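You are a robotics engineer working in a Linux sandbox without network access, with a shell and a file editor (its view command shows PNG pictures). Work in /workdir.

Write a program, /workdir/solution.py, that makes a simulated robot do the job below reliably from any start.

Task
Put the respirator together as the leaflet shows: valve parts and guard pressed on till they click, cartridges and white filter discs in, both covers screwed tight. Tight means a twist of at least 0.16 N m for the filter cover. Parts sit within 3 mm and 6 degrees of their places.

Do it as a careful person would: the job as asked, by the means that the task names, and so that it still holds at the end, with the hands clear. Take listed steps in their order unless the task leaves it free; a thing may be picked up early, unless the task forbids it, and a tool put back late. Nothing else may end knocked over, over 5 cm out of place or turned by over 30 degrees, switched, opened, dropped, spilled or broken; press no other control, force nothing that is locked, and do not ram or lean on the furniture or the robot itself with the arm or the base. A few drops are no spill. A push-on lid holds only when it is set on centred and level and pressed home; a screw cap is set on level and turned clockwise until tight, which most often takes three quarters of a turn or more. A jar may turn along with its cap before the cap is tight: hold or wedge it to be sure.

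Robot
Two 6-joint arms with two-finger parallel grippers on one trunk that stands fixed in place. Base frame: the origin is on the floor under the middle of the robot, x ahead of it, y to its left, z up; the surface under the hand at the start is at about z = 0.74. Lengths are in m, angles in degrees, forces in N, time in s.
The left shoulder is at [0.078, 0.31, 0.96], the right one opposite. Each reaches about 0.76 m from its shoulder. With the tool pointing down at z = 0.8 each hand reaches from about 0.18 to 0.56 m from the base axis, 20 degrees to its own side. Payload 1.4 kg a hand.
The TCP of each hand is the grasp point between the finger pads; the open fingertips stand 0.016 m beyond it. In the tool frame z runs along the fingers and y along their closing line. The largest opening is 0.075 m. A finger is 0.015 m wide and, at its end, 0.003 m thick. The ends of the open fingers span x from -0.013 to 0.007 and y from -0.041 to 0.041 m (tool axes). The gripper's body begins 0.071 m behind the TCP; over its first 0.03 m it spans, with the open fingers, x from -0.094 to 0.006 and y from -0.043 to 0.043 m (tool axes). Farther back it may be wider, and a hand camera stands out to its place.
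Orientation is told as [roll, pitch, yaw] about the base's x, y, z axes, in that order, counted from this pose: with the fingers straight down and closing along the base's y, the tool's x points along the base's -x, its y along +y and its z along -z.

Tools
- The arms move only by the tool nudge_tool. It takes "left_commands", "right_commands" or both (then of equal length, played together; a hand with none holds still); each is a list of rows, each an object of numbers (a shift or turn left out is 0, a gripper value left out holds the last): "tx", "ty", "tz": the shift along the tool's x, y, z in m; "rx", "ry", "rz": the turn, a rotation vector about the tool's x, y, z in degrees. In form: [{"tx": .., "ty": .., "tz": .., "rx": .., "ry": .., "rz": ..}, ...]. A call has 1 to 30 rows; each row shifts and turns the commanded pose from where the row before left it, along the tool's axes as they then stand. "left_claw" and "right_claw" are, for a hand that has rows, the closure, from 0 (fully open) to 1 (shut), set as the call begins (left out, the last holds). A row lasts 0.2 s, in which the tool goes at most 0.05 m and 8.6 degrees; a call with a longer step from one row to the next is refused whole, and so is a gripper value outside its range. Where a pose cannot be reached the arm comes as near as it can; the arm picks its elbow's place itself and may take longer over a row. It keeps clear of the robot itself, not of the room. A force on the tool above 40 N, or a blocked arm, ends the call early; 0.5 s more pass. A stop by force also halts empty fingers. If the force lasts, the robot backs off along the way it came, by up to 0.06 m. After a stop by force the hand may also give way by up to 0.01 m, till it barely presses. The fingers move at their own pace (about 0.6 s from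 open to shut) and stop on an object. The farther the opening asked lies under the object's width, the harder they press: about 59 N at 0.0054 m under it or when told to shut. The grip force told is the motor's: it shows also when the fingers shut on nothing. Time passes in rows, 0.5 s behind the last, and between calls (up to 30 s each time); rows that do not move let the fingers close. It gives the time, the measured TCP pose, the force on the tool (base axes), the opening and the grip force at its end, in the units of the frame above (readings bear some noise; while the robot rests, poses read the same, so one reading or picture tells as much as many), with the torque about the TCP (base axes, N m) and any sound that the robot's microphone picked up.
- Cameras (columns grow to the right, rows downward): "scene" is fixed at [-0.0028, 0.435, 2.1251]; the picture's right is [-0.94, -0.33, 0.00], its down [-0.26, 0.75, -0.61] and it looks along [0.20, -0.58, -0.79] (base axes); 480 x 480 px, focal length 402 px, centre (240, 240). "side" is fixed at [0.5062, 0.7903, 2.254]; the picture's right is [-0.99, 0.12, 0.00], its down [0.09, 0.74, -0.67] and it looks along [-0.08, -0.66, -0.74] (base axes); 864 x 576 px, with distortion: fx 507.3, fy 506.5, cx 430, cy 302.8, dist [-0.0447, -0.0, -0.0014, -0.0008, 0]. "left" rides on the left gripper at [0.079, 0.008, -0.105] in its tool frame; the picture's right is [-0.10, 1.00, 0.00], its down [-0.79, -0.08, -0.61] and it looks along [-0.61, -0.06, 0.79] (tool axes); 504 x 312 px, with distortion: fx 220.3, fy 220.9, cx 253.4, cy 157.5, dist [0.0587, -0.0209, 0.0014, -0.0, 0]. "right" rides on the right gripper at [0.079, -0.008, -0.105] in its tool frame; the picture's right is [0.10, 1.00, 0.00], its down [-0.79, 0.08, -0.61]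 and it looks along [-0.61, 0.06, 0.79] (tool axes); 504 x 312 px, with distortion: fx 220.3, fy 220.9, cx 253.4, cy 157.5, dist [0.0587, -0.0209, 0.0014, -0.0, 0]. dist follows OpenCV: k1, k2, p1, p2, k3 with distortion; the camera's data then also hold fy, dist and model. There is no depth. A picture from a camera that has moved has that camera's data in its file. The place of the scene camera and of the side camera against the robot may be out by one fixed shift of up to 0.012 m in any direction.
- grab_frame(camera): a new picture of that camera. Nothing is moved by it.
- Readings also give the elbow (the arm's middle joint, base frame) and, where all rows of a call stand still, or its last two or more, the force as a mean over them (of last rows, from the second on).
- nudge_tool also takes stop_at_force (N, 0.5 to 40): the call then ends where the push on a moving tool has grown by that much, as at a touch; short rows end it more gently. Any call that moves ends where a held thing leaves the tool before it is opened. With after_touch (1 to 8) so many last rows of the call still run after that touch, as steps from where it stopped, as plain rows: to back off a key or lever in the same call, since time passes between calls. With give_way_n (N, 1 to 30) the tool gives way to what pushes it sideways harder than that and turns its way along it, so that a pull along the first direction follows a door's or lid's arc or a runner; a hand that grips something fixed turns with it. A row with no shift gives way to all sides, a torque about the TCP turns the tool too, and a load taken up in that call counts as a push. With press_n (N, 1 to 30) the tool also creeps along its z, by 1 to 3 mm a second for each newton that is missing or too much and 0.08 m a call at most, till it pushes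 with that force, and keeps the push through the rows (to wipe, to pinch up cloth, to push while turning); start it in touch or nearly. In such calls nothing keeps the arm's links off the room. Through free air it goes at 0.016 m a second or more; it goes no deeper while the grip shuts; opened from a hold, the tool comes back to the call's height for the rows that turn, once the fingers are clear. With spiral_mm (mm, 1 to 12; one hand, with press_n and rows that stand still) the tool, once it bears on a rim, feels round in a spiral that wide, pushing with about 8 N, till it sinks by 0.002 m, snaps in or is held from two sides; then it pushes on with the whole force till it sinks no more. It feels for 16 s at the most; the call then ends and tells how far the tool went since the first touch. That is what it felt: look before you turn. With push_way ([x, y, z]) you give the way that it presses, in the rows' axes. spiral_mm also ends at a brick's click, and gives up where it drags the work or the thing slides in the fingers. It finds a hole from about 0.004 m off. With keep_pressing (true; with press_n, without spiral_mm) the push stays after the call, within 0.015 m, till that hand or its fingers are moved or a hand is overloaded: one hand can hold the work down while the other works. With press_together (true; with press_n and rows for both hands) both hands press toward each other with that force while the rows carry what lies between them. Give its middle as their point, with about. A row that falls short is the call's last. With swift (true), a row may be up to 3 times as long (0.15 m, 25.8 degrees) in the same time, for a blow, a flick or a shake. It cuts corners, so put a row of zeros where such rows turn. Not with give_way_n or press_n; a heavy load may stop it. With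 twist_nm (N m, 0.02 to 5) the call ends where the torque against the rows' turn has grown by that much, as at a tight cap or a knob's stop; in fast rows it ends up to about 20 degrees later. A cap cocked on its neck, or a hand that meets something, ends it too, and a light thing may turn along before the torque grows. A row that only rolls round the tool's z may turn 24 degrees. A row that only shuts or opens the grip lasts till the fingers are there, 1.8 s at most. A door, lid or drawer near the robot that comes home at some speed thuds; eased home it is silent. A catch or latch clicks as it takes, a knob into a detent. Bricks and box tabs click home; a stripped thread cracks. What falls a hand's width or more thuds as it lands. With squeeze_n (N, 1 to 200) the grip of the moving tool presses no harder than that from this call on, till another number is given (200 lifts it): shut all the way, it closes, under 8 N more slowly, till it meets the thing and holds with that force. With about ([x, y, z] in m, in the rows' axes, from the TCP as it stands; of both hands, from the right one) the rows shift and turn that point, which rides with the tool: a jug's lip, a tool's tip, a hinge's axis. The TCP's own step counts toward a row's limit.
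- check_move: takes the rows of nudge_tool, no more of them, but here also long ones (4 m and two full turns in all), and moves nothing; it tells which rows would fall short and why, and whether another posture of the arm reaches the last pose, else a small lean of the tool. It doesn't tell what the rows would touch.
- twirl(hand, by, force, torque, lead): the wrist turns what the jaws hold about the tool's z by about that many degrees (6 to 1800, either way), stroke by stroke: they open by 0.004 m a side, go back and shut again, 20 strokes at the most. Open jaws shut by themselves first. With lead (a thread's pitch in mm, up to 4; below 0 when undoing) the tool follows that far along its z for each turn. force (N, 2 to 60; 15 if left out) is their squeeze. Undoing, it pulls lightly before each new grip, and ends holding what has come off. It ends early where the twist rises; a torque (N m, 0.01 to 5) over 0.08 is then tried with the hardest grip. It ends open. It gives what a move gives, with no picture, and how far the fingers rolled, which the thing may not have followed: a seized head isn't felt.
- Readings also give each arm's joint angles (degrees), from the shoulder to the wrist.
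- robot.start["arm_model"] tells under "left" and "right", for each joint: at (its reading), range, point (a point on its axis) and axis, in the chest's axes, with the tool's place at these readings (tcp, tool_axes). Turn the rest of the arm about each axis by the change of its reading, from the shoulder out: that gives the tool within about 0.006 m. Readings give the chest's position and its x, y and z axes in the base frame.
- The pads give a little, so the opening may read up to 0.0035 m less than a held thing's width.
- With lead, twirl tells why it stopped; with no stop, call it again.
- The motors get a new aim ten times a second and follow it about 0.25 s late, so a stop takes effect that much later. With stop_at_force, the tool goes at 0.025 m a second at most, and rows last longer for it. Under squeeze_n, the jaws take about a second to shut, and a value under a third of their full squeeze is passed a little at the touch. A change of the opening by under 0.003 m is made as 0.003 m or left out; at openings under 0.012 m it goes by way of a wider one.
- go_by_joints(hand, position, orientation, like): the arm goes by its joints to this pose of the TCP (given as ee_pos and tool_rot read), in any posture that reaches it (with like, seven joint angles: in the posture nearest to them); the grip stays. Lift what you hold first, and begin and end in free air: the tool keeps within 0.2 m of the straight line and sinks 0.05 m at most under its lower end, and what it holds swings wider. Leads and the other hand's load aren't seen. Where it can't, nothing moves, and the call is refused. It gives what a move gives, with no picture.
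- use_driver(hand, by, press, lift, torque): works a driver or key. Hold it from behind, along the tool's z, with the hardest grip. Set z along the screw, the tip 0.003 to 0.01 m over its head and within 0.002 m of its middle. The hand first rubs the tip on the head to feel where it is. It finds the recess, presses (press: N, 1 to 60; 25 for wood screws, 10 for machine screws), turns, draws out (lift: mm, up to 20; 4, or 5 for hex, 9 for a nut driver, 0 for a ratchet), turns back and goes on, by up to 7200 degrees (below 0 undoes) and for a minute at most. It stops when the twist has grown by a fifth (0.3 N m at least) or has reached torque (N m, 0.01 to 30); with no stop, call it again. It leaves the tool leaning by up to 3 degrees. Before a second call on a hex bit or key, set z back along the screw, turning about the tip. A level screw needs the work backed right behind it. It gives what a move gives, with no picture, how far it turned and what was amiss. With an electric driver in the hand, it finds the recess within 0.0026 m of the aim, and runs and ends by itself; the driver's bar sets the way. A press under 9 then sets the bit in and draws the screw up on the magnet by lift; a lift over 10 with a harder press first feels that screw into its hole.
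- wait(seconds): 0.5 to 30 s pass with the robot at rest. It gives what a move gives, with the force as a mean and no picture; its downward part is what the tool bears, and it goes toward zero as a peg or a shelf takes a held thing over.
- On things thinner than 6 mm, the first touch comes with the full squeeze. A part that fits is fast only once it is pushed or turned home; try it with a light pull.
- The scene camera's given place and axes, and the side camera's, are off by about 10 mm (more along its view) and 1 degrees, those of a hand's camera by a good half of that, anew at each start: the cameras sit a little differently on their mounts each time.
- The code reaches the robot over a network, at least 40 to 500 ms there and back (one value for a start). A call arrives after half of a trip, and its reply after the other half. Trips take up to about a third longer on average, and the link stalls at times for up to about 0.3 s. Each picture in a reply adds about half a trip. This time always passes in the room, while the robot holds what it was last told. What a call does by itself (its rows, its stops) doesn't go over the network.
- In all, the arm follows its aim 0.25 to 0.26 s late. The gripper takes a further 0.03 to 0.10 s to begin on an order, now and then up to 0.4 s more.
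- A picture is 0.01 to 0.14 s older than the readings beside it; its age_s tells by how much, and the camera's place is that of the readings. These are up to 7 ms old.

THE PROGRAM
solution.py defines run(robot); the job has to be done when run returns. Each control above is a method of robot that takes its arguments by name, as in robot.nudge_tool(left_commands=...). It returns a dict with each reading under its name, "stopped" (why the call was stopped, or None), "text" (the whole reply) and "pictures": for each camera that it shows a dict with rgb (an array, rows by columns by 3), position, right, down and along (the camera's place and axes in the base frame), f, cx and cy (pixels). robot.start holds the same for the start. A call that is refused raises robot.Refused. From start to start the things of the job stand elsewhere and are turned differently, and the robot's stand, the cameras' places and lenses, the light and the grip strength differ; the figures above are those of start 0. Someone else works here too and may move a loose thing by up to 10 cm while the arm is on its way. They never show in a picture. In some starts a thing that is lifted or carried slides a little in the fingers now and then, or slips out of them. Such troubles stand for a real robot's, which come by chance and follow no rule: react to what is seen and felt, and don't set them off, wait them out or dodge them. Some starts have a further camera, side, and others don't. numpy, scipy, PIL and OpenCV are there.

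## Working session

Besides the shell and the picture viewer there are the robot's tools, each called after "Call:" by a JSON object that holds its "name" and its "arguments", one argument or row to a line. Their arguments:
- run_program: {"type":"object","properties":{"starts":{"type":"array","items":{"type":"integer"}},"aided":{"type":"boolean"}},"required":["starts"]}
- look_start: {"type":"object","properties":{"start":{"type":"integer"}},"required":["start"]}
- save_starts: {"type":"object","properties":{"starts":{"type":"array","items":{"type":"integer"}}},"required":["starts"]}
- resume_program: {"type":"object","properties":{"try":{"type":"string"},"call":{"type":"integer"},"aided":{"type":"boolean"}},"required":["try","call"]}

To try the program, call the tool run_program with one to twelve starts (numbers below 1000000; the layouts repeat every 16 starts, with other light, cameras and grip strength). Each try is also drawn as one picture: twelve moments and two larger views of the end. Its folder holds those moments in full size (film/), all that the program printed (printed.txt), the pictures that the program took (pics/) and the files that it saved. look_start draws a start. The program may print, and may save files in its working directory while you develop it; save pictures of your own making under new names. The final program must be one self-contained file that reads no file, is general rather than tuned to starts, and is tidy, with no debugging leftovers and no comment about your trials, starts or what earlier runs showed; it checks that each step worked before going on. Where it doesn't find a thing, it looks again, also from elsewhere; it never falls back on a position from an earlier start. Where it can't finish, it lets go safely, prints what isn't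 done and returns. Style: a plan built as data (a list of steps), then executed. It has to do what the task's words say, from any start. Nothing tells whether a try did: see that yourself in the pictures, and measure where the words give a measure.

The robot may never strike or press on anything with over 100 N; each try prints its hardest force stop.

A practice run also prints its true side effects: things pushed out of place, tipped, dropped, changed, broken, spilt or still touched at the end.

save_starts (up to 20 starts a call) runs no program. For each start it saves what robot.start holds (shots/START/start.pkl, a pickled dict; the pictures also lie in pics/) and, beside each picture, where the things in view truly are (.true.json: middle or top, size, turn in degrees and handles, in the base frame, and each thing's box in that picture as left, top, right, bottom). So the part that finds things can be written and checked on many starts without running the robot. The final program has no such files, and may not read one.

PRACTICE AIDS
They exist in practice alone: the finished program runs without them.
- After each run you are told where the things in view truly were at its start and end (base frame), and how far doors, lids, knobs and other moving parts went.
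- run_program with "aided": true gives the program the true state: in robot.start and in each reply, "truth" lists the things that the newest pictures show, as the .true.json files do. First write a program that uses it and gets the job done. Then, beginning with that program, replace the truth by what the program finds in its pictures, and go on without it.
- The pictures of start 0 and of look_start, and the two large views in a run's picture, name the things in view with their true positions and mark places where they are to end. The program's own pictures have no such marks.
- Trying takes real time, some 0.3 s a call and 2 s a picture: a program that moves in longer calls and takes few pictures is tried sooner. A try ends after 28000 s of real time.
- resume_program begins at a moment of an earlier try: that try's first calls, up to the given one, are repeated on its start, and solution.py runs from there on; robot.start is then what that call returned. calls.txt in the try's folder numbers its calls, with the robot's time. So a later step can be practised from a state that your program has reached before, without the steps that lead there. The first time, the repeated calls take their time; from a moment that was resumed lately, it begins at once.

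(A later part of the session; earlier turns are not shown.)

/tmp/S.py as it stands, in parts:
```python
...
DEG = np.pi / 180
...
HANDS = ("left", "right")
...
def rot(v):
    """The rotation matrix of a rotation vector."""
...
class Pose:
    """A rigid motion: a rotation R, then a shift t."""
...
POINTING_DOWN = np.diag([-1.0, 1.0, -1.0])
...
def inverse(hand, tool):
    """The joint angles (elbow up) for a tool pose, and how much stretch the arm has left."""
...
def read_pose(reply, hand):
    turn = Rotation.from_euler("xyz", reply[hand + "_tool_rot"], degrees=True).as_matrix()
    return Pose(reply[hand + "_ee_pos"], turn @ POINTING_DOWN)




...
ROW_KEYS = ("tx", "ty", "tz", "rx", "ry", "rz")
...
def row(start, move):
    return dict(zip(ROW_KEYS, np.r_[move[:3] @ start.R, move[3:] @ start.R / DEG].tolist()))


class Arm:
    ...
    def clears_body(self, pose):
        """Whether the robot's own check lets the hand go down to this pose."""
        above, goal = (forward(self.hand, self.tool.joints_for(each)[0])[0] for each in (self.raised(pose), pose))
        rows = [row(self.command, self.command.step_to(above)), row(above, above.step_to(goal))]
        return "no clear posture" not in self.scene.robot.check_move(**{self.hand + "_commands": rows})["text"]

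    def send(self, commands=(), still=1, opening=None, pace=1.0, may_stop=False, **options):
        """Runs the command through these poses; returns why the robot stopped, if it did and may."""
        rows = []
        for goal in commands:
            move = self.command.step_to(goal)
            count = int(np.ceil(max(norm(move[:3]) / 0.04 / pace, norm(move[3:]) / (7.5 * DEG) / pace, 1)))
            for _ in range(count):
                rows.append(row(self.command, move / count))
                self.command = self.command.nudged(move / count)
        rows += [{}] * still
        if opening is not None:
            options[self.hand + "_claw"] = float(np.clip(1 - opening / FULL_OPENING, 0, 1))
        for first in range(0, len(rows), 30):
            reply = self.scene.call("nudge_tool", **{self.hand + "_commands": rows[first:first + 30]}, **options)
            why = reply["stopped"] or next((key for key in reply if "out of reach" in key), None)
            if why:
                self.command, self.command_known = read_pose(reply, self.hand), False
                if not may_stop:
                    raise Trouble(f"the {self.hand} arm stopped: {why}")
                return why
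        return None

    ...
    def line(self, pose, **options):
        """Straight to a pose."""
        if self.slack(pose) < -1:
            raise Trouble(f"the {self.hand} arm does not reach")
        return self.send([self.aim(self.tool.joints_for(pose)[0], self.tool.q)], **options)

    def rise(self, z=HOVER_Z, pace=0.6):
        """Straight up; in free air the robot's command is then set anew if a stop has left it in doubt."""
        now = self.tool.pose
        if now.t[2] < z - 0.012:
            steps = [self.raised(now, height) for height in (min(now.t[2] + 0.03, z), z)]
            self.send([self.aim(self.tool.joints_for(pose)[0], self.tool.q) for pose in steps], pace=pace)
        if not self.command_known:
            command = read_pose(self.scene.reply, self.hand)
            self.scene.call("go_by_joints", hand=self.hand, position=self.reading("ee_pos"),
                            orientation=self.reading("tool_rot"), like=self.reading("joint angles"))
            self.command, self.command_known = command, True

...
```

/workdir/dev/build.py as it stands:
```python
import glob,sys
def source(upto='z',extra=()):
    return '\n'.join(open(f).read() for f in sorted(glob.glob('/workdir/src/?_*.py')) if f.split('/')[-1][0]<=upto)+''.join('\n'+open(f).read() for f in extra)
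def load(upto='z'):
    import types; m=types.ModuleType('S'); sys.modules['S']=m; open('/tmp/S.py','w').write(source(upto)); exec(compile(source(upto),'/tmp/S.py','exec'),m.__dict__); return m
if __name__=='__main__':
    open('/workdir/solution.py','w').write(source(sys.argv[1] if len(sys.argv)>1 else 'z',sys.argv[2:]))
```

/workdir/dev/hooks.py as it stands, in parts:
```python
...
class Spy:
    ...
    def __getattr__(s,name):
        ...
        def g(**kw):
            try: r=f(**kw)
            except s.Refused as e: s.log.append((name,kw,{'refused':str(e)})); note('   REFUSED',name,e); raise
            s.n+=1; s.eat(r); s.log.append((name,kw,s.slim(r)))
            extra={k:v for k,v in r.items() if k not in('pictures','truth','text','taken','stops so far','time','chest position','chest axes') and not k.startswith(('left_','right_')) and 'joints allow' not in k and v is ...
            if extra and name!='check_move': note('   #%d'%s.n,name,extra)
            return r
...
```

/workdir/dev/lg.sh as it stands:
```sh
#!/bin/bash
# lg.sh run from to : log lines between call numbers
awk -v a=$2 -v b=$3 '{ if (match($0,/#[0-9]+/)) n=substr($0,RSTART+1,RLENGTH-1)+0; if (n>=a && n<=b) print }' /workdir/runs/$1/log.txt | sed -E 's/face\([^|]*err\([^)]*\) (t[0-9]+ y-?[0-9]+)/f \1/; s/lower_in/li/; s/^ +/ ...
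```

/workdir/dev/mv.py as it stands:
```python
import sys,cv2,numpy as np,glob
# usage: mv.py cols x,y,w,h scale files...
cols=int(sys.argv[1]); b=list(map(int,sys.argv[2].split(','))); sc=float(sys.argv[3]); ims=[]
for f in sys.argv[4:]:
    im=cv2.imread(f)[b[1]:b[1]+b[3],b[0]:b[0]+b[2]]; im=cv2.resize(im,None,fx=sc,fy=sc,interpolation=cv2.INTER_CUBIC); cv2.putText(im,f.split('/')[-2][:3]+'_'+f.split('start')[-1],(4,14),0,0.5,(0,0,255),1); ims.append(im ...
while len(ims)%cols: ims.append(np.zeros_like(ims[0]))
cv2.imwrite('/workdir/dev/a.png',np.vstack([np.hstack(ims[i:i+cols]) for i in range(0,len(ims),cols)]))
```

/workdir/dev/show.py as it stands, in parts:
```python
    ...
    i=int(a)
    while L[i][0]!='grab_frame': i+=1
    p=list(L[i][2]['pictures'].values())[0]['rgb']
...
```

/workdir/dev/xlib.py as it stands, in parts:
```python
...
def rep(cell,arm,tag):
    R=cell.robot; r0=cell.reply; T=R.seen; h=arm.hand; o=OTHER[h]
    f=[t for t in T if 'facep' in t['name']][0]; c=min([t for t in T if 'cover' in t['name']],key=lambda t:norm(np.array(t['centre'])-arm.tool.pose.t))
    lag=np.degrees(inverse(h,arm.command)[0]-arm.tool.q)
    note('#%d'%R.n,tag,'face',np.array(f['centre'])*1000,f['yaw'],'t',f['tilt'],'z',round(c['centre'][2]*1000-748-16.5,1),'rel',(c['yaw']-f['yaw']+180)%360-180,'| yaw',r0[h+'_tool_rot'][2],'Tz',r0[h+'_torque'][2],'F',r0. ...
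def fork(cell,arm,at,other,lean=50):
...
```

```bash
cd /workdir && dev/lg.sh 029_start4 790 1025 | grep -v -E 'close_on|trim' | cut -c1-175
```

```text
#790 take:1420 r cove(515 -139 820) t2 err(-13 -5 -2) t1 s73 F(3 1 -0) w69.0
>> #790 li first cup in hand(0.9 -0.5 27.7)(-6 1 -57) t=926 real=1260
#793 li:1473 r f t0 y-93 s69 | cove on(2.4 6.5 131.1) t0.8 true(3.2 5.6 132.5) t1 y174 s71 F(7 4 1) w69.0
#795 li:1476 r f t0 y-93 s72 | cove on(1.5 4.5 121.3) t0.8 true(2.3 4.6 122.5) t1 y174 s71 F(6 3 1) w69.0
#797 li:1476 r f t0 y-93 s64 | cove on(0.5 2.6 109.0) t0.6 true(1.4 2.5 109.5) t1 y174 s72 F(4 2 1) w69.0
#803 li:1480 r f t0 y-93 s63 | cove on(0.3 -0.3 101.4) t1.4 true(0.5 0.5 102.5) t0 y174 s74 F(4 4 -0) w69.0
#807 li:1486 r f t0 y-93 s70 | cove on(0.6 -0.3 98.9) t1.8 true(1.5 0.5 99.5) t0 y174 s76 F(-5 -3 -1) w69.0
#811 li:1486 r f t0 y-93 s71 | cove on(0.4 -1.8 93.8) t2.4 true(0.6 -0.5 94.5) t1 y174 s74 F(1 2 -0) w69.0
#815 li:1486 r f t0 y-93 s73 | cove on(1.1 -0.7 88.1) t2.4 true(1.5 0.5 88.5) t1 y174 s73 F(-3 -2 -0) w69.0
#819 li:1486 r f t0 y-93 s71 | cove on(-0.0 0.0 83.4) t2.0 true(0.5 1.5 83.5) t1 y174 s75 F(4 1 0) w69.0
#823 li:1486 r f t0 y-93 s67 | cove on(0.7 -0.6 78.1) t2.5 true(0.5 0.5 78.5) t1 y173 s77 F(-2 -1 1) w69.0
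#827 li:1486 r f t1 y-93 s69 | cove on(0.8 -1.0 75.5) t1.3 true(0.5 0.5 74.5) t1 y173 s77 F(-2 -1 0) w69.0
#829 li:1493 r f t1 y-93 s68 | cove on(0.5 -0.8 75.0) t1.0 true(0.5 0.5 75.5) t1 y173 s78 F(-1 1 3) w69.0
>> #829 catch_thread  t=967 real=1315
 #830 sweep F(3.8 3.0 3.3) Tz 0.10 moved(-0.2 -0.7 0.2) yaw -18 w69.0 g28
 #831 relax F(-3.6 -1.6 -1.9) Tz 0.01 moved(-0.4 -0.4 0.3) yaw -0 w69.0 g28
#833 fit:1566 r f t0 y-96 s87 F(-2 -1 -1) w75.0
#835 fit:1568 r f t0 y-96 s70 | cove on(-0.1 -0.4 74.7) t1.0 true(0.2 -0.0 75.5) t0 y158 s92 F(-0 0 -2) w75.0
>> #835 tighten  t=974 real=1326
#837 tighten:1593 r f t0 y-96 s62 F(5 3 1) w75.0
#839 tighten:1596 l f t0 y-96 s68 F(-6 -1 -0) w74.7
#841 tighten:1596 l f t0 y-96 s59 F(1 1 2) w74.7
#843 tighten:1596 l f t0 y-96 s69 F(1 0 2) w74.7
#845 tighten:1596 l f t0 y-96 s70 F(0 -0 0) w74.7
#847 tighten:1599 r f t0 y-96 s56 F(4 2 1) w75.0
#849 tighten:1601 r f t0 y-96 s58 F(-1 -0 2) w75.0
 #861 sweep F(4.4 2.8 2.8) Tz 0.07 moved(0.7 -0.3 -0.9) yaw -54 w68.4 g28 turned 0
 #862 relax F(-4.1 -1.4 -1.7) Tz -0.03 moved(-0.3 -0.1 0.0) yaw -0 w68.4 g29 turned 0
#864 tighten:1614 r f t0 y-97 s51!,29! | cove on(-0.4 -0.3 74.7) t0.8 true(0.1 -0.2 74.5) t0 y105 s90 F(-4 -2 -0) w75.0
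 #865 sweep F(-1.9 -1.7 0.1) Tz -0.05 moved(0.7 -1.9 -3.1) yaw 54 w75.0 g0 turned 53
#866 tighten:1625 r f t0 y-97 s76 F(-2 -2 0) w75.0
 #870 sweep F(4.5 3.5 2.6) Tz 0.11 moved(0.2 0.1 -0.8) yaw -54 w68.7 g27 turned 53
 #871 relax F(-2.5 -1.4 -1.4) Tz -0.03 moved(-0.2 -0.1 0.2) yaw -0 w68.7 g27 turned 53
#873 tighten:1614 r f t0 y-100 s47!,34! | cove on(-0.5 -0.3 74.4) t0.8 true(0.1 -0.6 74.5) t0 y54 s90 F(-2 -1 -1) w75.0
 #874 sweep F(-4.9 -3.7 -0.5) Tz -0.11 moved(4.9 -2.5 -0.3) yaw 54 w75.0 g0 turned 104
#875 tighten:1625 r f t0 y-100 s78 F(-5 -4 -1) w75.0
 #879 sweep F(4.9 3.2 3.6) Tz 0.05 moved(-0.0 -1.2 -1.0) yaw -55 w68.4 g28 turned 104
 #880 relax F(-1.6 -0.2 -1.3) Tz 0.00 moved(-0.2 -0.1 0.4) yaw -0 w68.4 g28 turned 104
#882 tighten:1614 r f t0 y-101 s46!,37! | cove on(-0.6 -0.4 73.8) t0.8 true(-0.1 0.2 73.5) t0 y2 s91 F(-2 -1 -0) w75.0
 #883 sweep F(-1.2 -0.8 0.3) Tz -0.03 moved(1.8 -1.2 0.0) yaw 55 w75.0 g0 turned 158
#884 tighten:1625 r f t0 y-101 s73 F(-1 -1 0) w75.0
 #887 sweep F(5.1 3.4 3.5) Tz 0.09 moved(0.5 0.3 -0.8) yaw -54 w67.8 g28 turned 158
 #888 relax F(-3.3 -1.4 -1.6) Tz 0.00 moved(-0.2 -0.2 0.5) yaw -0 w67.8 g28 turned 158
#890 tighten:1614 r f t0 y-101 s50!,35! | cove on(-0.6 -0.4 73.9) t0.8 true(-0.1 0.2 73.5) t0 y309 s89 F(-3 -2 -1) w75.0
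 #891 sweep F(-2.7 -1.8 -0.4) Tz -0.06 moved(1.7 -2.2 -2.3) yaw 54 w75.0 g0 turned 212
#892 tighten:1625 r f t0 y-101 s77 F(-3 -2 -0) w75.0
 #896 sweep F(4.5 3.5 2.8) Tz 0.08 moved(-0.0 1.6 -0.8) yaw -54 w68.7 g28 turned 212
 #897 relax F(-4.2 -2.4 -1.1) Tz -0.01 moved(-0.2 -0.2 0.0) yaw -0 w68.7 g28 turned 212
#899 tighten:1614 r f t0 y-101 s50!,37! | cove on(-0.5 -0.4 73.3) t0.8 true(-0.1 0.2 72.5) t0 y255 s88 F(-4 -2 -1) w75.0
 #900 sweep F(-4.8 -3.4 -0.9) Tz -0.06 moved(3.4 -3.4 -0.7) yaw 54 w75.0 g0 turned 266
#901 tighten:1625 r f t0 y-101 s80 F(-5 -3 -1) w75.0
 #905 sweep F(1.2 0.5 1.3) Tz 0.08 moved(-0.3 0.6 -1.2) yaw -55 w68.7 g28 turned 266
 #906 relax F(-4.3 -1.5 -1.6) Tz 0.00 moved(0.3 -0.1 0.2) yaw -0 w68.7 g28 turned 266
#908 tighten:1614 r f t0 y-101 s38!,35! | cove on(-0.6 -0.4 72.4) t0.8 true(0.9 0.4 72.5) t0 y201 s86 F(-4 -2 -1) w75.0
 #909 sweep F(-5.0 -3.8 -0.8) Tz -0.04 moved(2.4 -2.6 -0.5) yaw 54 w75.0 g0 turned 319
#910 tighten:1625 r f t0 y-101 s71 F(-5 -4 -1) w75.0
 #913 sweep F(5.5 3.4 2.6) Tz 0.07 moved(-0.4 1.1 -0.7) yaw -54 w68.7 g28 turned 319
 #914 relax F(-2.7 -1.4 -2.0) Tz 0.04 moved(-0.1 -0.0 0.3) yaw 0 w68.7 g28 turned 319
#916 tighten:1614 r f t0 y-102 s38!,32! | cove on(-0.6 -0.4 71.8) t0.8 true(-0.3 1.1 71.5) t0 y149 s88 F(-2 -1 -1) w75.0
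 #917 sweep F(-5.0 -3.5 -0.4) Tz -0.11 moved(3.1 -3.0 1.6) yaw 54 w75.0 g0 turned 373
#918 tighten:1625 r f t0 y-102 s72 F(-5 -4 -0) w75.0
 #922 sweep F(4.6 3.1 2.8) Tz 0.07 moved(-0.2 0.9 -1.3) yaw -54 w68.7 g28 turned 373
 #923 relax F(-0.7 -0.5 -0.1) Tz 0.01 moved(0.0 0.0 0.3) yaw -0 w68.7 g29 turned 373
#925 tighten:1614 r f t0 y-102 s49!,29! | cove on(-0.6 -0.4 71.4) t0.8 true(-0.1 0.1 71.5) t0 y96 s84 F(-2 -1 -1) w75.0
 #926 sweep F(-5.2 -3.6 -0.4) Tz -0.06 moved(2.2 -3.4 1.9) yaw 54 w75.0 g0 turned 426
#927 tighten:1625 r f t0 y-102 s73 F(-5 -4 -0) w75.0
 #933 sweep F(5.1 2.5 2.6) Tz 0.09 moved(-0.3 1.1 -0.4) yaw -55 w67.8 g28 turned 426
 #934 relax F(-2.5 -1.6 -2.0) Tz -0.01 moved(-0.1 0.1 0.1) yaw 0 w67.8 g28 turned 426
#936 tighten:1614 r f t0 y-102 s51!,37! | cove on(-0.6 -0.4 71.0) t0.8 true(-0.1 0.1 71.5) t0 y43 s90 F(2 1 -0) w75.0
 #937 sweep F(-4.9 -3.9 -0.5) Tz -0.06 moved(-0.2 -3.3 -1.1) yaw 54 w75.0 g0 turned 480
#938 tighten:1625 r f t0 y-102 s73 F(-5 -4 -1) w75.0
 #941 sweep F(4.4 3.2 2.2) Tz 0.08 moved(-0.2 0.8 -1.0) yaw -54 w68.7 g28 turned 480
 #942 relax F(-2.6 -1.4 -1.6) Tz 0.04 moved(0.0 -0.0 0.2) yaw -0 w68.7 g28 turned 480
#944 tighten:1614 r f t0 y-102 s43!,34! | cove on(-0.6 -0.4 70.4) t0.8 true(-0.1 0.1 70.5) t0 y348 s92 F(2 1 -0) w75.0
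 #945 sweep F(-5.6 -4.1 -0.6) Tz -0.07 moved(0.8 -3.5 0.8) yaw 54 w75.0 g0 turned 534
#946 tighten:1625 r f t0 y-102 s72 F(-6 -4 -1) w75.0
 #949 sweep F(4.8 3.0 2.7) Tz 0.12 moved(0.3 1.2 -0.3) yaw -54 w68.7 g29 turned 534
 #950 relax F(-1.6 -0.6 -1.2) Tz -0.01 moved(0.0 -0.1 0.4) yaw -0 w68.7 g28 turned 534
#952 tighten:1614 r f t0 y-102 s47!,34! | cove on(-0.6 -0.4 70.1) t0.8 true(0.9 0.3 70.5) t0 y295 s89 F(-0 0 -1) w75.0
 #953 sweep F(-3.8 -3.2 -0.4) Tz -0.03 moved(2.7 -3.4 1.6) yaw 55 w75.0 g0 turned 588
#954 tighten:1625 r f t0 y-102 s71 F(-4 -3 -0) w75.0
 #957 sweep F(5.3 3.0 2.8) Tz 0.09 moved(-0.7 0.7 -0.4) yaw -54 w68.1 g28 turned 588
 #958 relax F(-0.9 -0.4 -1.3) Tz -0.07 moved(0.0 0.0 0.2) yaw -0 w68.1 g28 turned 588
#960 tighten:1614 r f t0 y-102 s45!,34! | cove on(-0.5 -0.3 69.4) t0.8 true(0.1 -0.9 69.5) t0 y242 s94 F(1 0 -0) w75.0
 #961 sweep F(-4.0 -2.9 -0.2) Tz -0.10 moved(1.6 -2.6 0.5) yaw 54 w75.0 g0 turned 642
#962 tighten:1625 r f t0 y-102 s76 F(-4 -3 -0) w75.0
 #968 sweep F(4.4 2.7 2.5) Tz 0.20 moved(-0.7 0.0 -1.0) yaw -54 w68.7 g28 turned 642
 #969 relax F(-2.8 -1.5 -1.4) Tz 0.05 moved(0.0 0.0 0.5) yaw 0 w68.7 g27 turned 642
#971 tighten:1614 r f t0 y-103 s51!,25! | cove on(-0.6 -0.3 68.9) t0.8 true(-0.0 -0.1 69.5) t0 y191 s93 F(2 1 -0) w75.0
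 #972 sweep F(-5.5 -4.0 -0.5) Tz -0.05 moved(-0.1 -2.5 1.9) yaw 54 w75.0 g0 turned 694
#973 tighten:1625 r f t0 y-103 s69 F(-5 -4 -1) w75.0
 #977 nudge_tool {'stopped': 'stopped in row 7 (right hand): the torque grew by the amount asked; the commanded pose is now the measured one', 'stopped in row 7 (right ha
 #977 sweep F(-1.9 -0.6 -0.8) Tz -0.08 moved(-7.4 1.9 -0.0) yaw -23 w68.4 g28 turned 694
 #978 relax F(-4.6 -2.6 -1.7) Tz -0.02 moved(0.2 -0.1 0.0) yaw -0 w68.4 g28 turned 694
#980 tighten:1614 r f t0 y-109 s46!,60 | cove on(-0.5 -0.3 68.2) t0.7 true(-0.7 -0.1 69.5) t0 y173 s92 F(0 1 -0) w75.0
!! #980 tighten: the cover does not screw on as it should
>> #980 recover  t=1229 real=1844
>> #986 tighten  t=1240 real=1851
#989 tighten:1593 r f t0 y-108 s62 F(0 -1 -1) w75.0
#991 tighten:1596 l f t0 y-108 s84 F(-3 0 0) w74.7
#993 tighten:1596 l f t0 y-108 s60 F(1 -0 2) w74.7
#995 tighten:1596 l f t0 y-108 s71 F(5 0 -2) w74.7
#997 tighten:1596 l f t0 y-108 s72 F(7 1 -1) w74.7
#999 tighten:1599 r f t0 y-108 s58 F(0 -1 -0) w75.0
#1001 tighten:1601 r f t0 y-108 s52!,57 F(0 0 2) w75.0
 #1018 nudge_tool {'stopped': 'stopped in row 5 (right hand): the torque grew by the amount asked; the commanded pose is now the measured one', 'stopped in row 5 (right h
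 #1018 sweep F(-3.2 -0.4 0.2) Tz -0.05 moved(-5.7 2.8 -0.5) yaw -15 w68.1 g29 turned 712
 #1019 relax F(-4.8 -3.0 -0.0) Tz -0.05 moved(0.2 0.1 -0.1) yaw -0 w68.1 g28 turned 712
#1021 tighten:1614 r f t0 y-123 s61!,44! | cove on(-0.5 -0.3 68.0) t0.7 true(0.4 -0.1 69.5) t0 y173 s94 F(-0 0 -0) w75.0
!! #1021 tighten: the cover does not screw on as it should
>> #1021 recover  t=1290 real=1927
```

```bash
cd /workdir && ls runs/029_start4/*.jpg; dev/lg.sh 029_start4 1021 1075 | cut -c1-150 | head -30; python3 dev/mv.py 2 204,100,600,420 1 runs/029_start4/v0184.jpg runs/029_start4/v0237.jpg runs/029_start4/v1030.jpg runs/029_start4/v1031.jpg
```

```text
runs/029_start4/v0184.jpg
runs/029_start4/v0202.jpg
runs/029_start4/v0237.jpg
runs/029_start4/v0258.jpg
runs/029_start4/v0289.jpg
runs/029_start4/v1030.jpg
runs/029_start4/v1066.jpg
#1021 tighten:1614 r f t0 y-123 s61!,44! | cove on(-0.5 -0.3 68.0) t0.7 true(0.4 -0.1 69.5) t0 y173 s94 F(-0 0 -0) w75.0
!! #1021 tighten: the cover does not screw on as it should
>> #1021 recover  t=1290 real=1927
>> #1027 tighten  t=1300 real=1940
#1030 tighten:1593 r f t0 y-119 s42!,38!,63! F(1 -1 -2) w75.0
!! #1030 tighten: the facepiece has moved
>> #1030 recover  t=1308 real=1945
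>> #1030 tighten  t=1308 real=1945
#1033 search l fa240/1 co35/0
#1036 search r fa241/0 co36/0
#1039 tighten:1593 r f t0 y-119 s70 F(0 -1 1) w75.0
#1041 tighten:1596 l f t0 y-119 s80 F(-4 1 -2) w74.4
#1043 tighten:1596 l f t0 y-119 s61 F(0 -1 2) w74.4
#1045 tighten:1596 l f t0 y-119 s70 F(6 0 -1) w74.4
#1047 tighten:1596 l f t0 y-119 s63 F(5 0 -1) w74.4
#1049 tighten:1599 r f t0 y-122 s61 F(-1 -0 1) w75.0
#1051 tighten:1601 r f t0 y-122 s66 F(-0 1 2) w75.0
 trim (0.4 -1.6 -4.3) -> (-0.2 -0.3 0.8) 3
 trim (-0.3 -0.3 -6.2) -> (-0.3 -0.3 -0.4) 2
 trim (-0.4 -0.3 -7.4) -> (-0.7 -0.1 -0.1) 2
 trim (-0.7 -0.1 -7.1) -> (0.0 0.2 -0.9) 3
 #1062 close_on F(0.3 0.3 1.0) Tz -0.01 moved(-0.1 0.4 -0.0) yaw 0 w68.4 g27 turned 712
 #1063 nudge_tool {'stopped': 'stopped in row 5 (right hand): the torque grew by the amount asked; the commanded pose is now the measured one', 'stopp
 #1063 sweep F(-0.9 -1.2 -0.7) Tz -0.10 moved(-3.8 0.8 0.3) yaw -15 w68.4 g28 turned 712
 #1064 relax F(0.4 0.7 -0.3) Tz -0.07 moved(0.2 -0.1 -0.0) yaw -0 w68.4 g28 turned 712
#1066 tighten:1614 r f t0 y-137 s25!,33!,37! | cove on(-0.5 -0.3 67.7) t0.7 true(0.4 0.8 69.5) t0 y173 s90 F(0 1 0) w75.0
!! #1066 tighten: the facepiece has moved
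>> #1066 recover  t=1364 real=2020
>> #1072 tighten  t=1374 real=2028
#1075 search l fa248/1 co38/0[ WARN:0@0.031] global loadsave.cpp:275 findDecoder imread_('runs/029_start4/v1031.jpg'): can't open/read file: check file path/integrity
Traceback (most recent call last):
  File "/workdir/dev/mv.py", line 5, in <module>
    im=cv2.imread(f)[b[1]:b[1]+b[3],b[0]:b[0]+b[2]]; im=cv2.resize(im,None,fx=sc,fy=sc,interpolation=cv2.INTER_CUBIC); cv2.putText(im,f.split('/')[-2][:3]+'_'+f.split('start')[-1],(4,14),0,0.5,(0,0,255),1); ims.append(im)
       ~~~~~~~~~~~~~^^^^^^^^^^^^^^^^^^^^^^^^^^^^^^^
TypeError: 'NoneType' object is not subscriptable
```

View /workdir/dev/a.png

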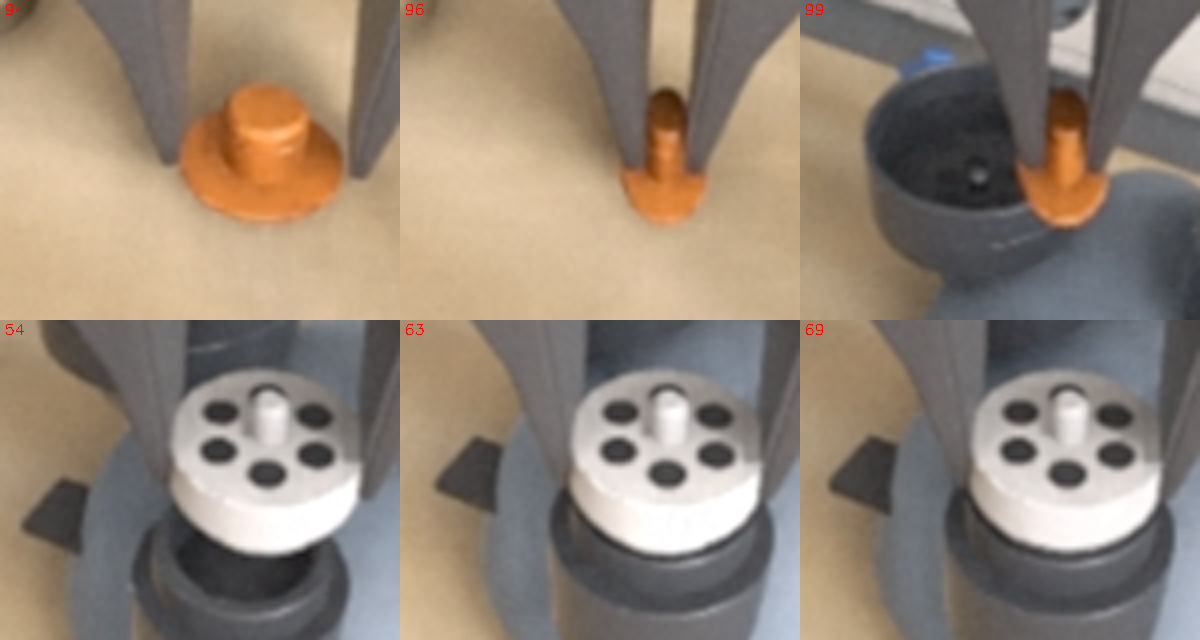

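```bash
cd /workdir && python3 dev/mv.py 2 204,100,600,420 1.1 runs/029_start4/v0184.jpg runs/029_start4/v0237.jpg runs/029_start4/v1030.jpg runs/029_start4/v1066.jpg; dev/lg.sh 029_start4 1072 1130 | cut -c1-150 | head -20
```

```text
>> #1072 tighten  t=1374 real=2028
#1075 search l fa248/1 co38/0
#1078 search r fa248/2 co39/0
#1081 search l fa248/2 co40/0
#1083 search l fa0/3 co41/0
#1086 search r fa0/3 co42/0
#1089 search l fa0/3 co42/0
#1092 search r fa0/3 co43/0
#1095 search l fa0/3 co44/0
#1097 search l fa0/3 co45/0
#1100 search r fa0/3 co46/0
#1103 search r fa0/3 co46/0
#1106 search r fa0/3 co46/0
#1109 search l fa0/3 co47/0
#1111 search l fa0/3 co48/0
#1114 search r fa0/3 co49/0
#1117 search l fa0/3 co50/0
#1120 search r fa0/3 co51/0
#1123 search l fa0/3 co52/0
#1125 search l fa0/3 co53/0
```

View /workdir/dev/a.png

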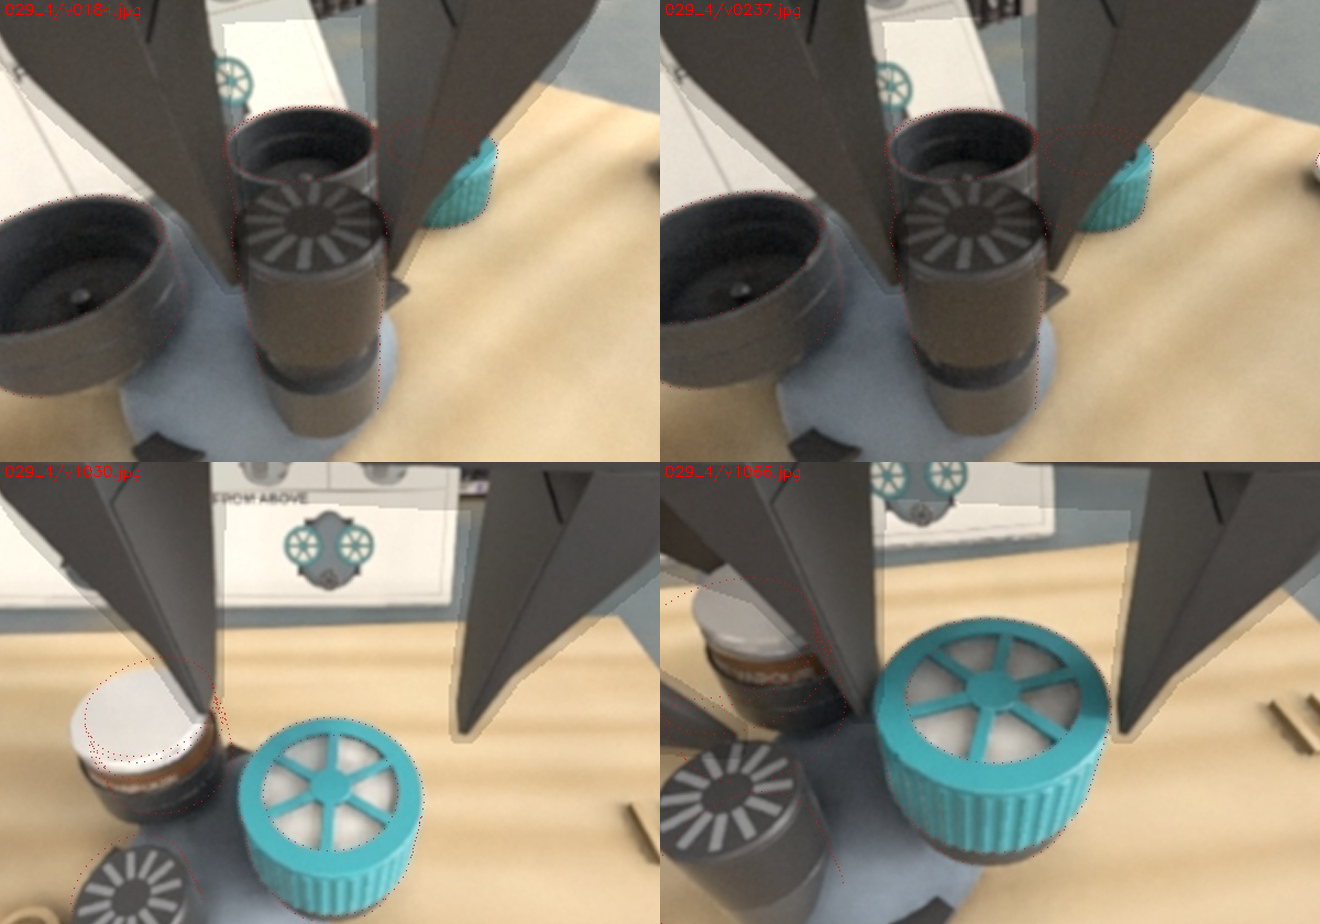

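```bash
cd /workdir && cat > dev/lag.py <<'E'
import sys,pickle,glob; sys.path.insert(0,'/workdir/dev')
import build; build.load('z'); from S import *
np.set_printoptions(precision=2,suppress=True,linewidth=200)
def series(run):
    L=pickle.load(open(f'/workdir/runs/{run}/log.pkl','rb')); cmd={h:None for h in HANDS}; q={h:inverse(h,read_pose(L[0][2],h))[0] for h in HANDS}; out=[]
    for i,(n,kw,r) in enumerate(L):
        if 'refused' in r or n in('grab_frame','check_move','start'): continue
        if n=='go_by_joints': h=kw['hand']; cmd[h]=Pose(kw['position'],Rotation.from_euler('xyz',kw['orientation'],degrees=True).as_matrix()@POINTING_DOWN); q[h]=inverse(h,read_pose(r,h))[0]; continue
        for h in HANDS:
            if h+'_commands' not in kw: continue
            c=cmd[h]; c0=inverse(h,c)[0]
            for row_ in kw[h+'_commands']:
                v=np.array([row_.get(k,0) for k in ROW_KEYS]); c=c@Pose(v[:3],rot(v[3:]*DEG))
            if r['stopped'] or any('out of reach' in k for k in r): c=read_pose(r,h)
            cmd[h]=c; q1=inverse(h,read_pose(r,h))[0]; c1=inverse(h,c)[0]
            out.append((i,h,(q1-q[h])/DEG,(c1-q1)/DEG,(c1-c0)/DEG,q1/DEG,len(kw[h+'_commands']),np.array(r[h+'_ft_force']),read_pose(r,h).t)); q[h]=q1
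    return out
if __name__=='__main__':
  import matplotlib; matplotlib.use('Agg'); import matplotlib.pyplot as plt
  runs=sys.argv[1:]; fig,ax=plt.subplots(2*len(runs),5,figsize=(15,2.6*2*len(runs)))
  for k,run in enumerate(runs):
    S=series(run)
    for m,h in enumerate(HANDS):
        s=[x for x in S if x[1]==h and abs(x[7][2])<4]
        if not s: continue
        dq=np.array([x[2] for x in s]); lag=np.array([x[3] for x in s]); n=np.array([x[6] for x in s])
        for j in range(5):
            a=ax[2*k+m,j]; a.scatter(np.arcsinh(dq[:,j]/0.3),lag[:,j],s=6,c=np.minimum(n,8),cmap='jet'); a.grid(); a.set_title('%s %s j%d'%(run,h,j),fontsize=8); a.set_ylim(-1.6,1.6)
  plt.tight_layout(); plt.savefig('/workdir/dev/a.png',dpi=85)
E
python3 dev/lag.py 029_start4 029_start1 2>&1 | tail -3
```

```text
    import matplotlib; matplotlib.use('Agg'); import matplotlib.pyplot as plt
    ^^^^^^^^^^^^^^^^^
ModuleNotFoundError: No module named 'matplotlib'
```

View /workdir/dev/a.png

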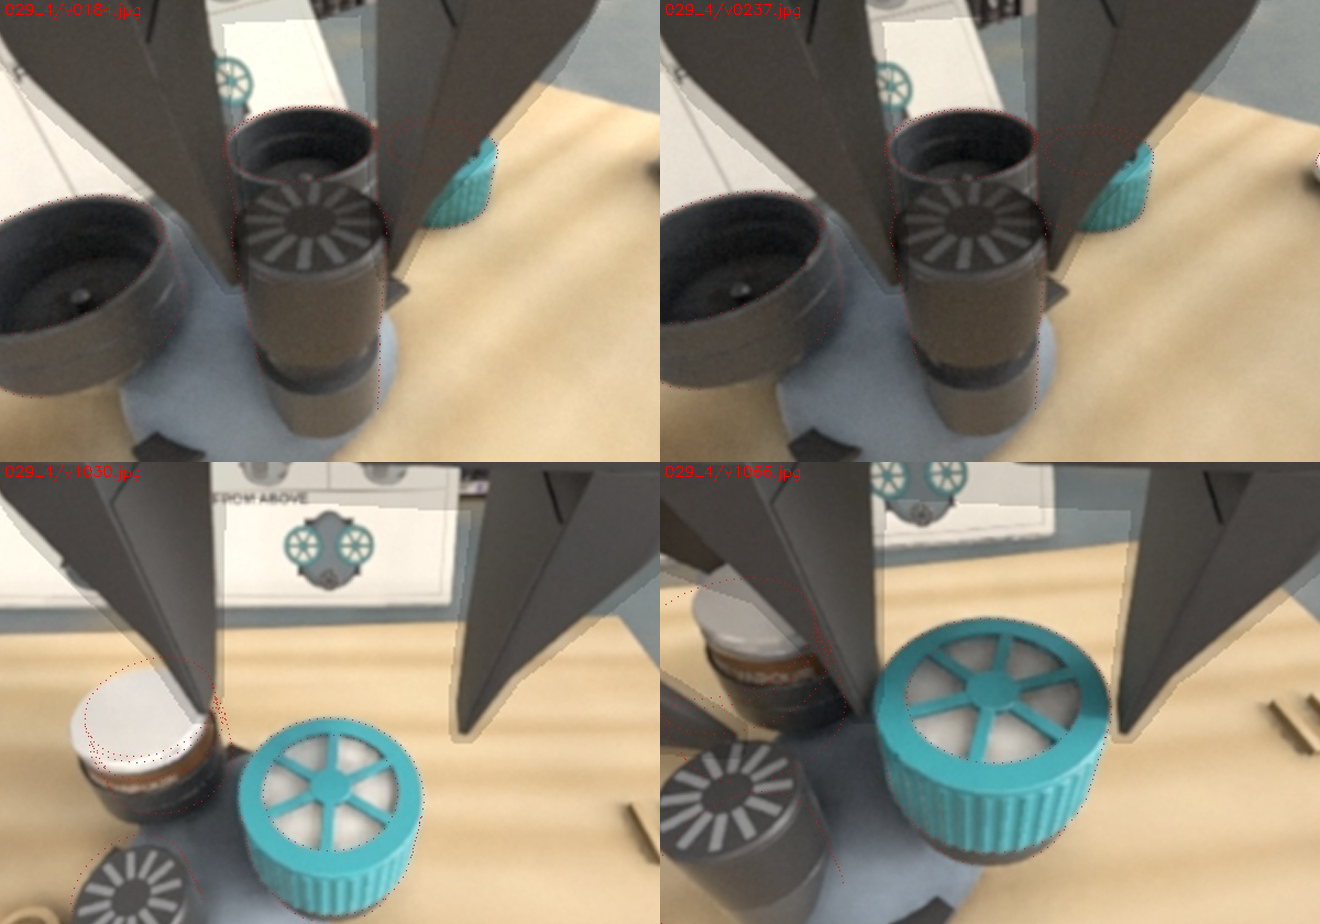

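```bash
cd /workdir && python3 - <<'E'
s=open('dev/lag.py').read(); s=s[:s.index("if __name__")]+'''def plot(x,y,c,title,xr=4,yr=1.6):
    im=np.full((200,260,3),255,np.uint8)
    for v in np.arange(-1.5,1.6,0.5): cv2.line(im,(0,int(100-v/yr*100)),(260,int(100-v/yr*100)),(200,200,200) if v else (0,0,0))
    cv2.line(im,(130,0),(130,200),(0,0,0))
    for a,b,k in zip(x,y,c): cv2.circle(im,(int(130+np.clip(a/xr,-1,1)*128),int(100-np.clip(b/yr,-1,1)*98)),2,(255,0,0) if k<=3 else (0,160,0) if k<=6 else (0,0,255),-1)
    cv2.putText(im,title,(2,12),0,0.4,(0,0,0)); im[:,0]=0; im[0]=0; return im
if __name__=='__main__':
  rows=[]
  for run in sys.argv[1:]:
    S=series(run)
    for m,h in enumerate(HANDS):
        s=[x for x in S if x[1]==h and abs(x[7][2])<4]
        if len(s)<40: continue
        dq=np.array([x[2] for x in s]); lag=np.array([x[3] for x in s]); n=np.array([x[6] for x in s])
        rows.append(np.hstack([plot(np.arcsinh(dq[:,j]/0.3),lag[:,j],n,'%s %s j%d'%(run,h,j)) for j in range(5)]))
  cv2.imwrite('/workdir/dev/a.png',np.vstack(rows))
'''
open('dev/lag.py','w').write(s)
E
python3 dev/lag.py 029_start4 029_start1 2>&1 | tail -3; python3 - <<'E'
import sys; sys.path.insert(0,'/workdir/dev'); from lag import *
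for x in series('029_start4'):
    if 161<=x[0]<=183 or 296<=x[0]<=316: print(x[0],'dcmd',x[4][1:5],'dq',x[2][1:5],'lag',x[3][1:5],x[6])
E
```

```text
161 dcmd [-0.43  9.23 -8.92 -0.54] dq [ 0.46  7.06 -7.73 -0.17] lag [ 0.58  0.3  -0.48 -0.2 ] 2
163 dcmd [ 0.06  2.36 -2.51  0.2 ] dq [ 0.12  2.15 -2.26  0.02] lag [ 0.52  0.52 -0.73 -0.02] 3
165 dcmd [ 1.06 -0.4  -0.26  0.62] dq [ 0.29  1.34 -1.75  0.4 ] lag [ 1.29 -1.22  0.75  0.2 ] 5
166 dcmd [-0.97  1.1   0.25 -0.08] dq [ 0.2  -0.19  0.69 -0.07] lag [0.12 0.07 0.31 0.19] 2
167 dcmd [-0.09 -0.03 -0.98 -0.08] dq [-0.19  0.63 -0.94  0.07] lag [ 0.22 -0.59  0.27  0.04] 2
168 dcmd [-1.09  0.47  0.25 -0.02] dq [-0.02 -0.    0.72  0.03] lag [-0.85 -0.12 -0.19 -0.01] 2
169 dcmd [-0.13  0.05 -0.76  0.  ] dq [ 0.   -0.07 -0.73 -0.03] lag [-0.99  0.   -0.22  0.03] 3
170 dcmd [ 0.47 -0.    0.67 -0.01] dq [-0.02  0.22  0.11  0.02] lag [-0.5  -0.21  0.34 -0.01] 2
171 dcmd [-0.4   0.09 -0.26  0.  ] dq [-0.09  0.19 -0.1   0.  ] lag [-0.81 -0.31  0.18 -0.01] 2
172 dcmd [-0.21  0.19 -0.13  0.  ] dq [-0.07 -0.03 -0.1  -0.02] lag [-0.95 -0.09  0.14  0.01] 2
174 dcmd [ 1.72  0.04 -0.73 -0.01] dq [ 0.01  0.18 -0.79 -0.03] lag [ 0.76 -0.23  0.2   0.03] 2
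175 dcmd [ 0.15  0.11  0.54 -0.01] dq [0.07 0.64 0.09 0.04] lag [ 0.84 -0.76  0.64 -0.02] 3
176 dcmd [-1.76  0.64 -1.22  0.01] dq [-0.1   0.26 -0.57  0.08] lag [-0.82 -0.38 -0.01 -0.09] 2
178 dcmd [1.49 0.26 0.37 0.04] dq [-0.02  0.3  -0.17 -0.08] lag [ 0.69 -0.42  0.53  0.02] 2
179 dcmd [-0.37  0.3   0.13 -0.01] dq [ 0.07  0.15  0.07 -0.11] lag [ 0.25 -0.27  0.58  0.12] 2
180 dcmd [-0.14  0.15 -1.21 -0.05] dq [-0.06  0.19 -0.63  0.1 ] lag [ 0.17 -0.31 -0.   -0.02] 2
182 dcmd [0.68 0.19 0.37 0.01] dq [0.03 0.3  0.07 0.01] lag [ 0.82 -0.42  0.3  -0.03] 3
183 dcmd [ 0.18  0.3  -0.91  0.01] dq [ 0.23 -0.12 -0.11 -0.01] lag [ 0.77  0.   -0.5  -0.01] 2
297 dcmd [ 2.15 -0.43 -0.08  0.91] dq [ 0.01  0.78 -0.89  0.08] lag [ 1.17 -0.66  0.33  0.48] 4
298 dcmd [0.27 0.54 0.19 0.26] dq [ 0.44 -0.06  0.31  0.23] lag [ 0.99 -0.06  0.21  0.5 ] 3
299 dcmd [-0.67  0.02 -0.83  0.11] dq [-0.15  0.23 -0.29  0.3 ] lag [ 0.47 -0.27 -0.33  0.32] 2
300 dcmd [-0.23  0.15  0.07 -0.8 ] dq [ 0.16  0.76 -0.82 -0.08] lag [ 0.08 -0.88  0.56 -0.4 ] 2
301 dcmd [-1.43  0.76  0.23 -0.19] dq [-0.76  0.8  -0.13 -0.32] lag [-0.59 -0.92  0.91 -0.27] 4
302 dcmd [-0.41  0.8  -1.67  0.62] dq [ 0.05 -0.05 -0.21  0.19] lag [-1.06 -0.07 -0.55  0.17] 3
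303 dcmd [-0.34  0.03  0.17 -0.07] dq [-0.46  0.15 -0.49 -0.15] lag [-0.94 -0.2   0.11  0.25] 3
304 dcmd [ 0.42  0.08  0.43 -0.64] dq [-0.16  0.24  0.03 -0.07] lag [-0.36 -0.36  0.51 -0.32] 2
306 dcmd [0.99 0.24 0.2  0.13] dq [ 0.07  0.08  0.55 -0.07] lag [ 0.56 -0.2   0.16 -0.12] 2
307 dcmd [-0.27  0.08 -1.04  0.49] dq [-0.04  0.58 -1.24  0.17] lag [ 0.34 -0.7   0.36  0.19] 2
308 dcmd [-1.27  0.58  0.35 -0.08] dq [-0.17  0.3   0.17 -0.09] lag [-0.76 -0.42  0.53  0.21] 2
309 dcmd [-0.21  0.3  -1.08 -0.08] dq [ 0.13 -0.34  0.11  0.1 ] lag [-1.1   0.22 -0.66  0.03] 2
310 dcmd [-0.16 -0.1   0.93 -0.01] dq [-0.49  0.7  -0.12 -0.02] lag [-0.77 -0.58  0.39  0.03] 2
311 dcmd [ 0.27  0.46 -1.24 -0.01] dq [ 0.03  0.26 -1.09 -0.03] lag [-0.53 -0.38  0.24  0.04] 2
312 dcmd [-0.39  0.26  0.54 -0.02] dq [-0.39  1.18 -0.08  0.03] lag [-0.53 -1.3   0.86 -0.  ] 3
313 dcmd [-0.59  1.18 -1.71  0.  ] dq [-0.08  0.01 -0.73 -0.03] lag [-1.05 -0.13 -0.11  0.03] 3
315 dcmd [-0.37  0.05  0.69 -0.01] dq [-0.61  0.52 -0.01 -0.01] lag [-0.8  -0.6   0.59  0.02] 3
```

View /workdir/dev/a.png

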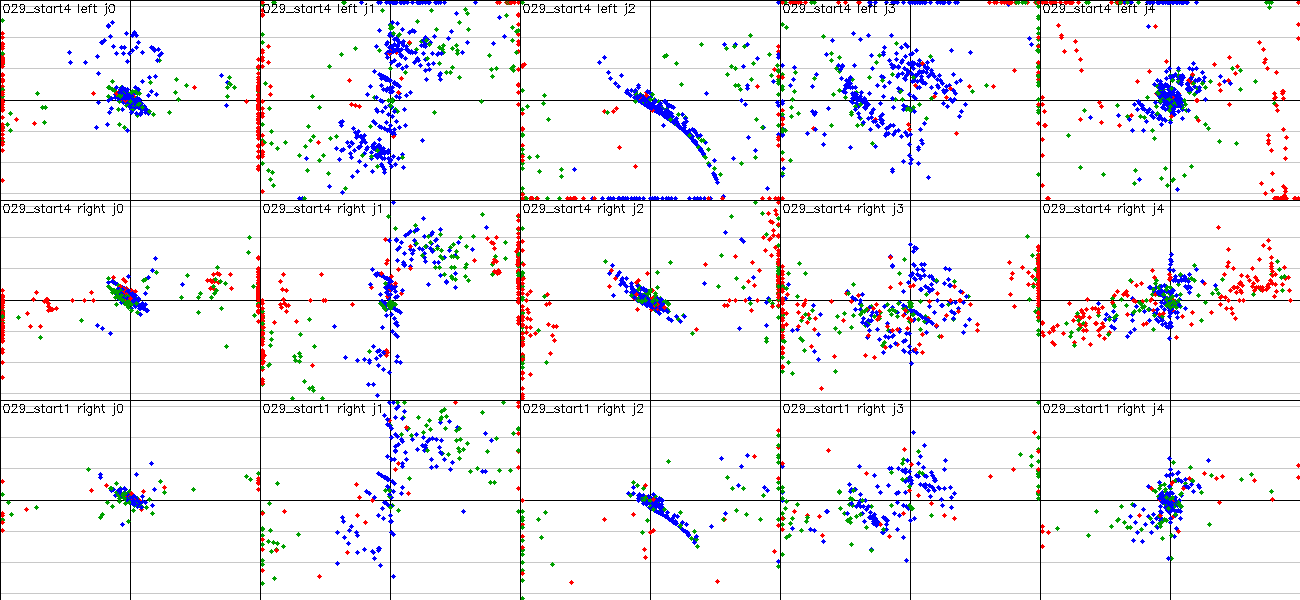

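```bash
cd /workdir && python3 - <<'E'
import sys; sys.path.insert(0,'/workdir/dev'); from lag import *
L=pickle.load(open('/workdir/runs/029_start4/log.pkl','rb'))
for x in series('029_start4'):
    if 159<=x[0]<=176:
        r=L[x[0]][2]; ja=np.delete(r['left_joint angles'],2)
        print(x[0],'cmd',(x[5]+x[3])[1:5],'q',x[5][1:5],'rep',ja[1:5],'F',x[7],'t',r['time'], [ [round(v*(1000 if k[0]=='t' else 1),1) for k,v in row.items() if k in('tx','tz','ry')] for row in L[x[0]][1]['left_commands']])
E
```

```text
159 cmd [52.33 43.49 68.68 93.2 ] q [50.86 45.36 67.97 93.03] rep [50.8 45.5 67.9 93. ] F [-6.   4.8 -1.7] t 200.4 [[2.0, 4.1, 0.2], [0.9, 4.5, 0.2], [1.2, 3.3, 0.2], [-0.1, 3.8, 0.2], []]
161 cmd [51.9  52.73 59.75 92.66] q [51.31 52.42 60.24 92.86] rep [51.3 52.4 60.2 92.9] F [ 2.3 -2.6  2. ] t 201.9 [[8.2, 36.2, -0.1], []]
163 cmd [51.95 55.08 57.25 92.86] q [51.43 54.57 57.98 92.87] rep [51.4 54.6 57.9 92.9] F [ 2.2 -0.8  1. ] t 203.6 [[1.3, 5.2, -0.0], [1.3, 5.2, -0.0], []]
165 cmd [53.01 54.69 56.98 93.47] q [51.72 55.91 56.23 93.28] rep [51.7 55.9 56.2 93.3] F [-0.6  0.   0.9] t 205.8 [[-1.5, 0.7, -0.2], [0.8, 2.1, 0.2], [0.8, 2.1, 0.2], [0.8, 2.1, 0.2], []]
166 cmd [52.04 55.79 57.23 93.4 ] q [51.93 55.72 56.92 93.21] rep [51.8 56.  56.8 93.2] F [ 2.3 -1.7  1.1] t 206.8 [[3.5, -3.9, 0.4], []]
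167 cmd [51.96 55.76 56.25 93.32] q [51.73 56.35 55.98 93.28] rep [51.8 56.3 56.  93.3] F [ 2.5 -3.4  1.1] t 207.9 [[-4.6, -0.1, -1.1], []]
168 cmd [50.86 56.23 56.51 93.3 ] q [51.71 56.35 56.7  93.31] rep [51.8 56.3 56.7 93.3] F [-1.6  0.4 -2. ] t 209.0 [[-0.6, -7.0, -0.4], []]
169 cmd [50.73 56.28 55.75 93.31] q [51.72 56.28 55.97 93.28] rep [51.7 56.3 55.9 93.3] F [-0.3 -1.3 -1. ] t 210.3 [[-2.2, 0.0, -0.5], [-1.3, -0.3, -0.3], []]
170 cmd [51.2  56.28 56.41 93.29] q [51.7  56.49 56.08 93.3 ] rep [51.7 56.5 56.  93.3] F [ 4.5 -4.   0.7] t 211.4 [[4.6, 3.0, 1.1], []]
171 cmd [50.8  56.37 56.16 93.3 ] q [51.6  56.68 55.98 93.3 ] rep [51.7 56.6 56.  93.3] F [ 0.6  1.5 -1.7] t 212.5 [[-2.1, -2.6, -0.6], []]
172 cmd [50.58 56.56 56.02 93.3 ] q [51.53 56.65 55.88 93.29] rep [51.5 56.8 55.8 93.2] F [ 3.8 -2.9  0.4] t 213.6 [[-0.3, -0.9, -0.2], []]
174 cmd [52.3  56.6  55.29 93.29] q [51.54 56.83 55.09 93.26] rep [51.5 56.8 55.1 93.3] F [-0.5 -0.3  1.4] t 215.1 [[4.1, 13.7, 1.0], []]
175 cmd [52.45 56.71 55.83 93.28] q [51.61 57.47 55.19 93.3 ] rep [51.6 57.6 55.1 93.3] F [-0.1 -1.3  1.1] t 216.3 [[2.1, 0.7, 0.5], [1.4, 0.4, 0.3], []]
176 cmd [50.69 57.35 54.61 93.29] q [51.52 57.73 54.62 93.38] rep [51.5 57.8 54.6 93.4] F [ 2.6 -1.9 -0.8] t 217.4 [[-8.3, -10.5, -2.3], []]
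```

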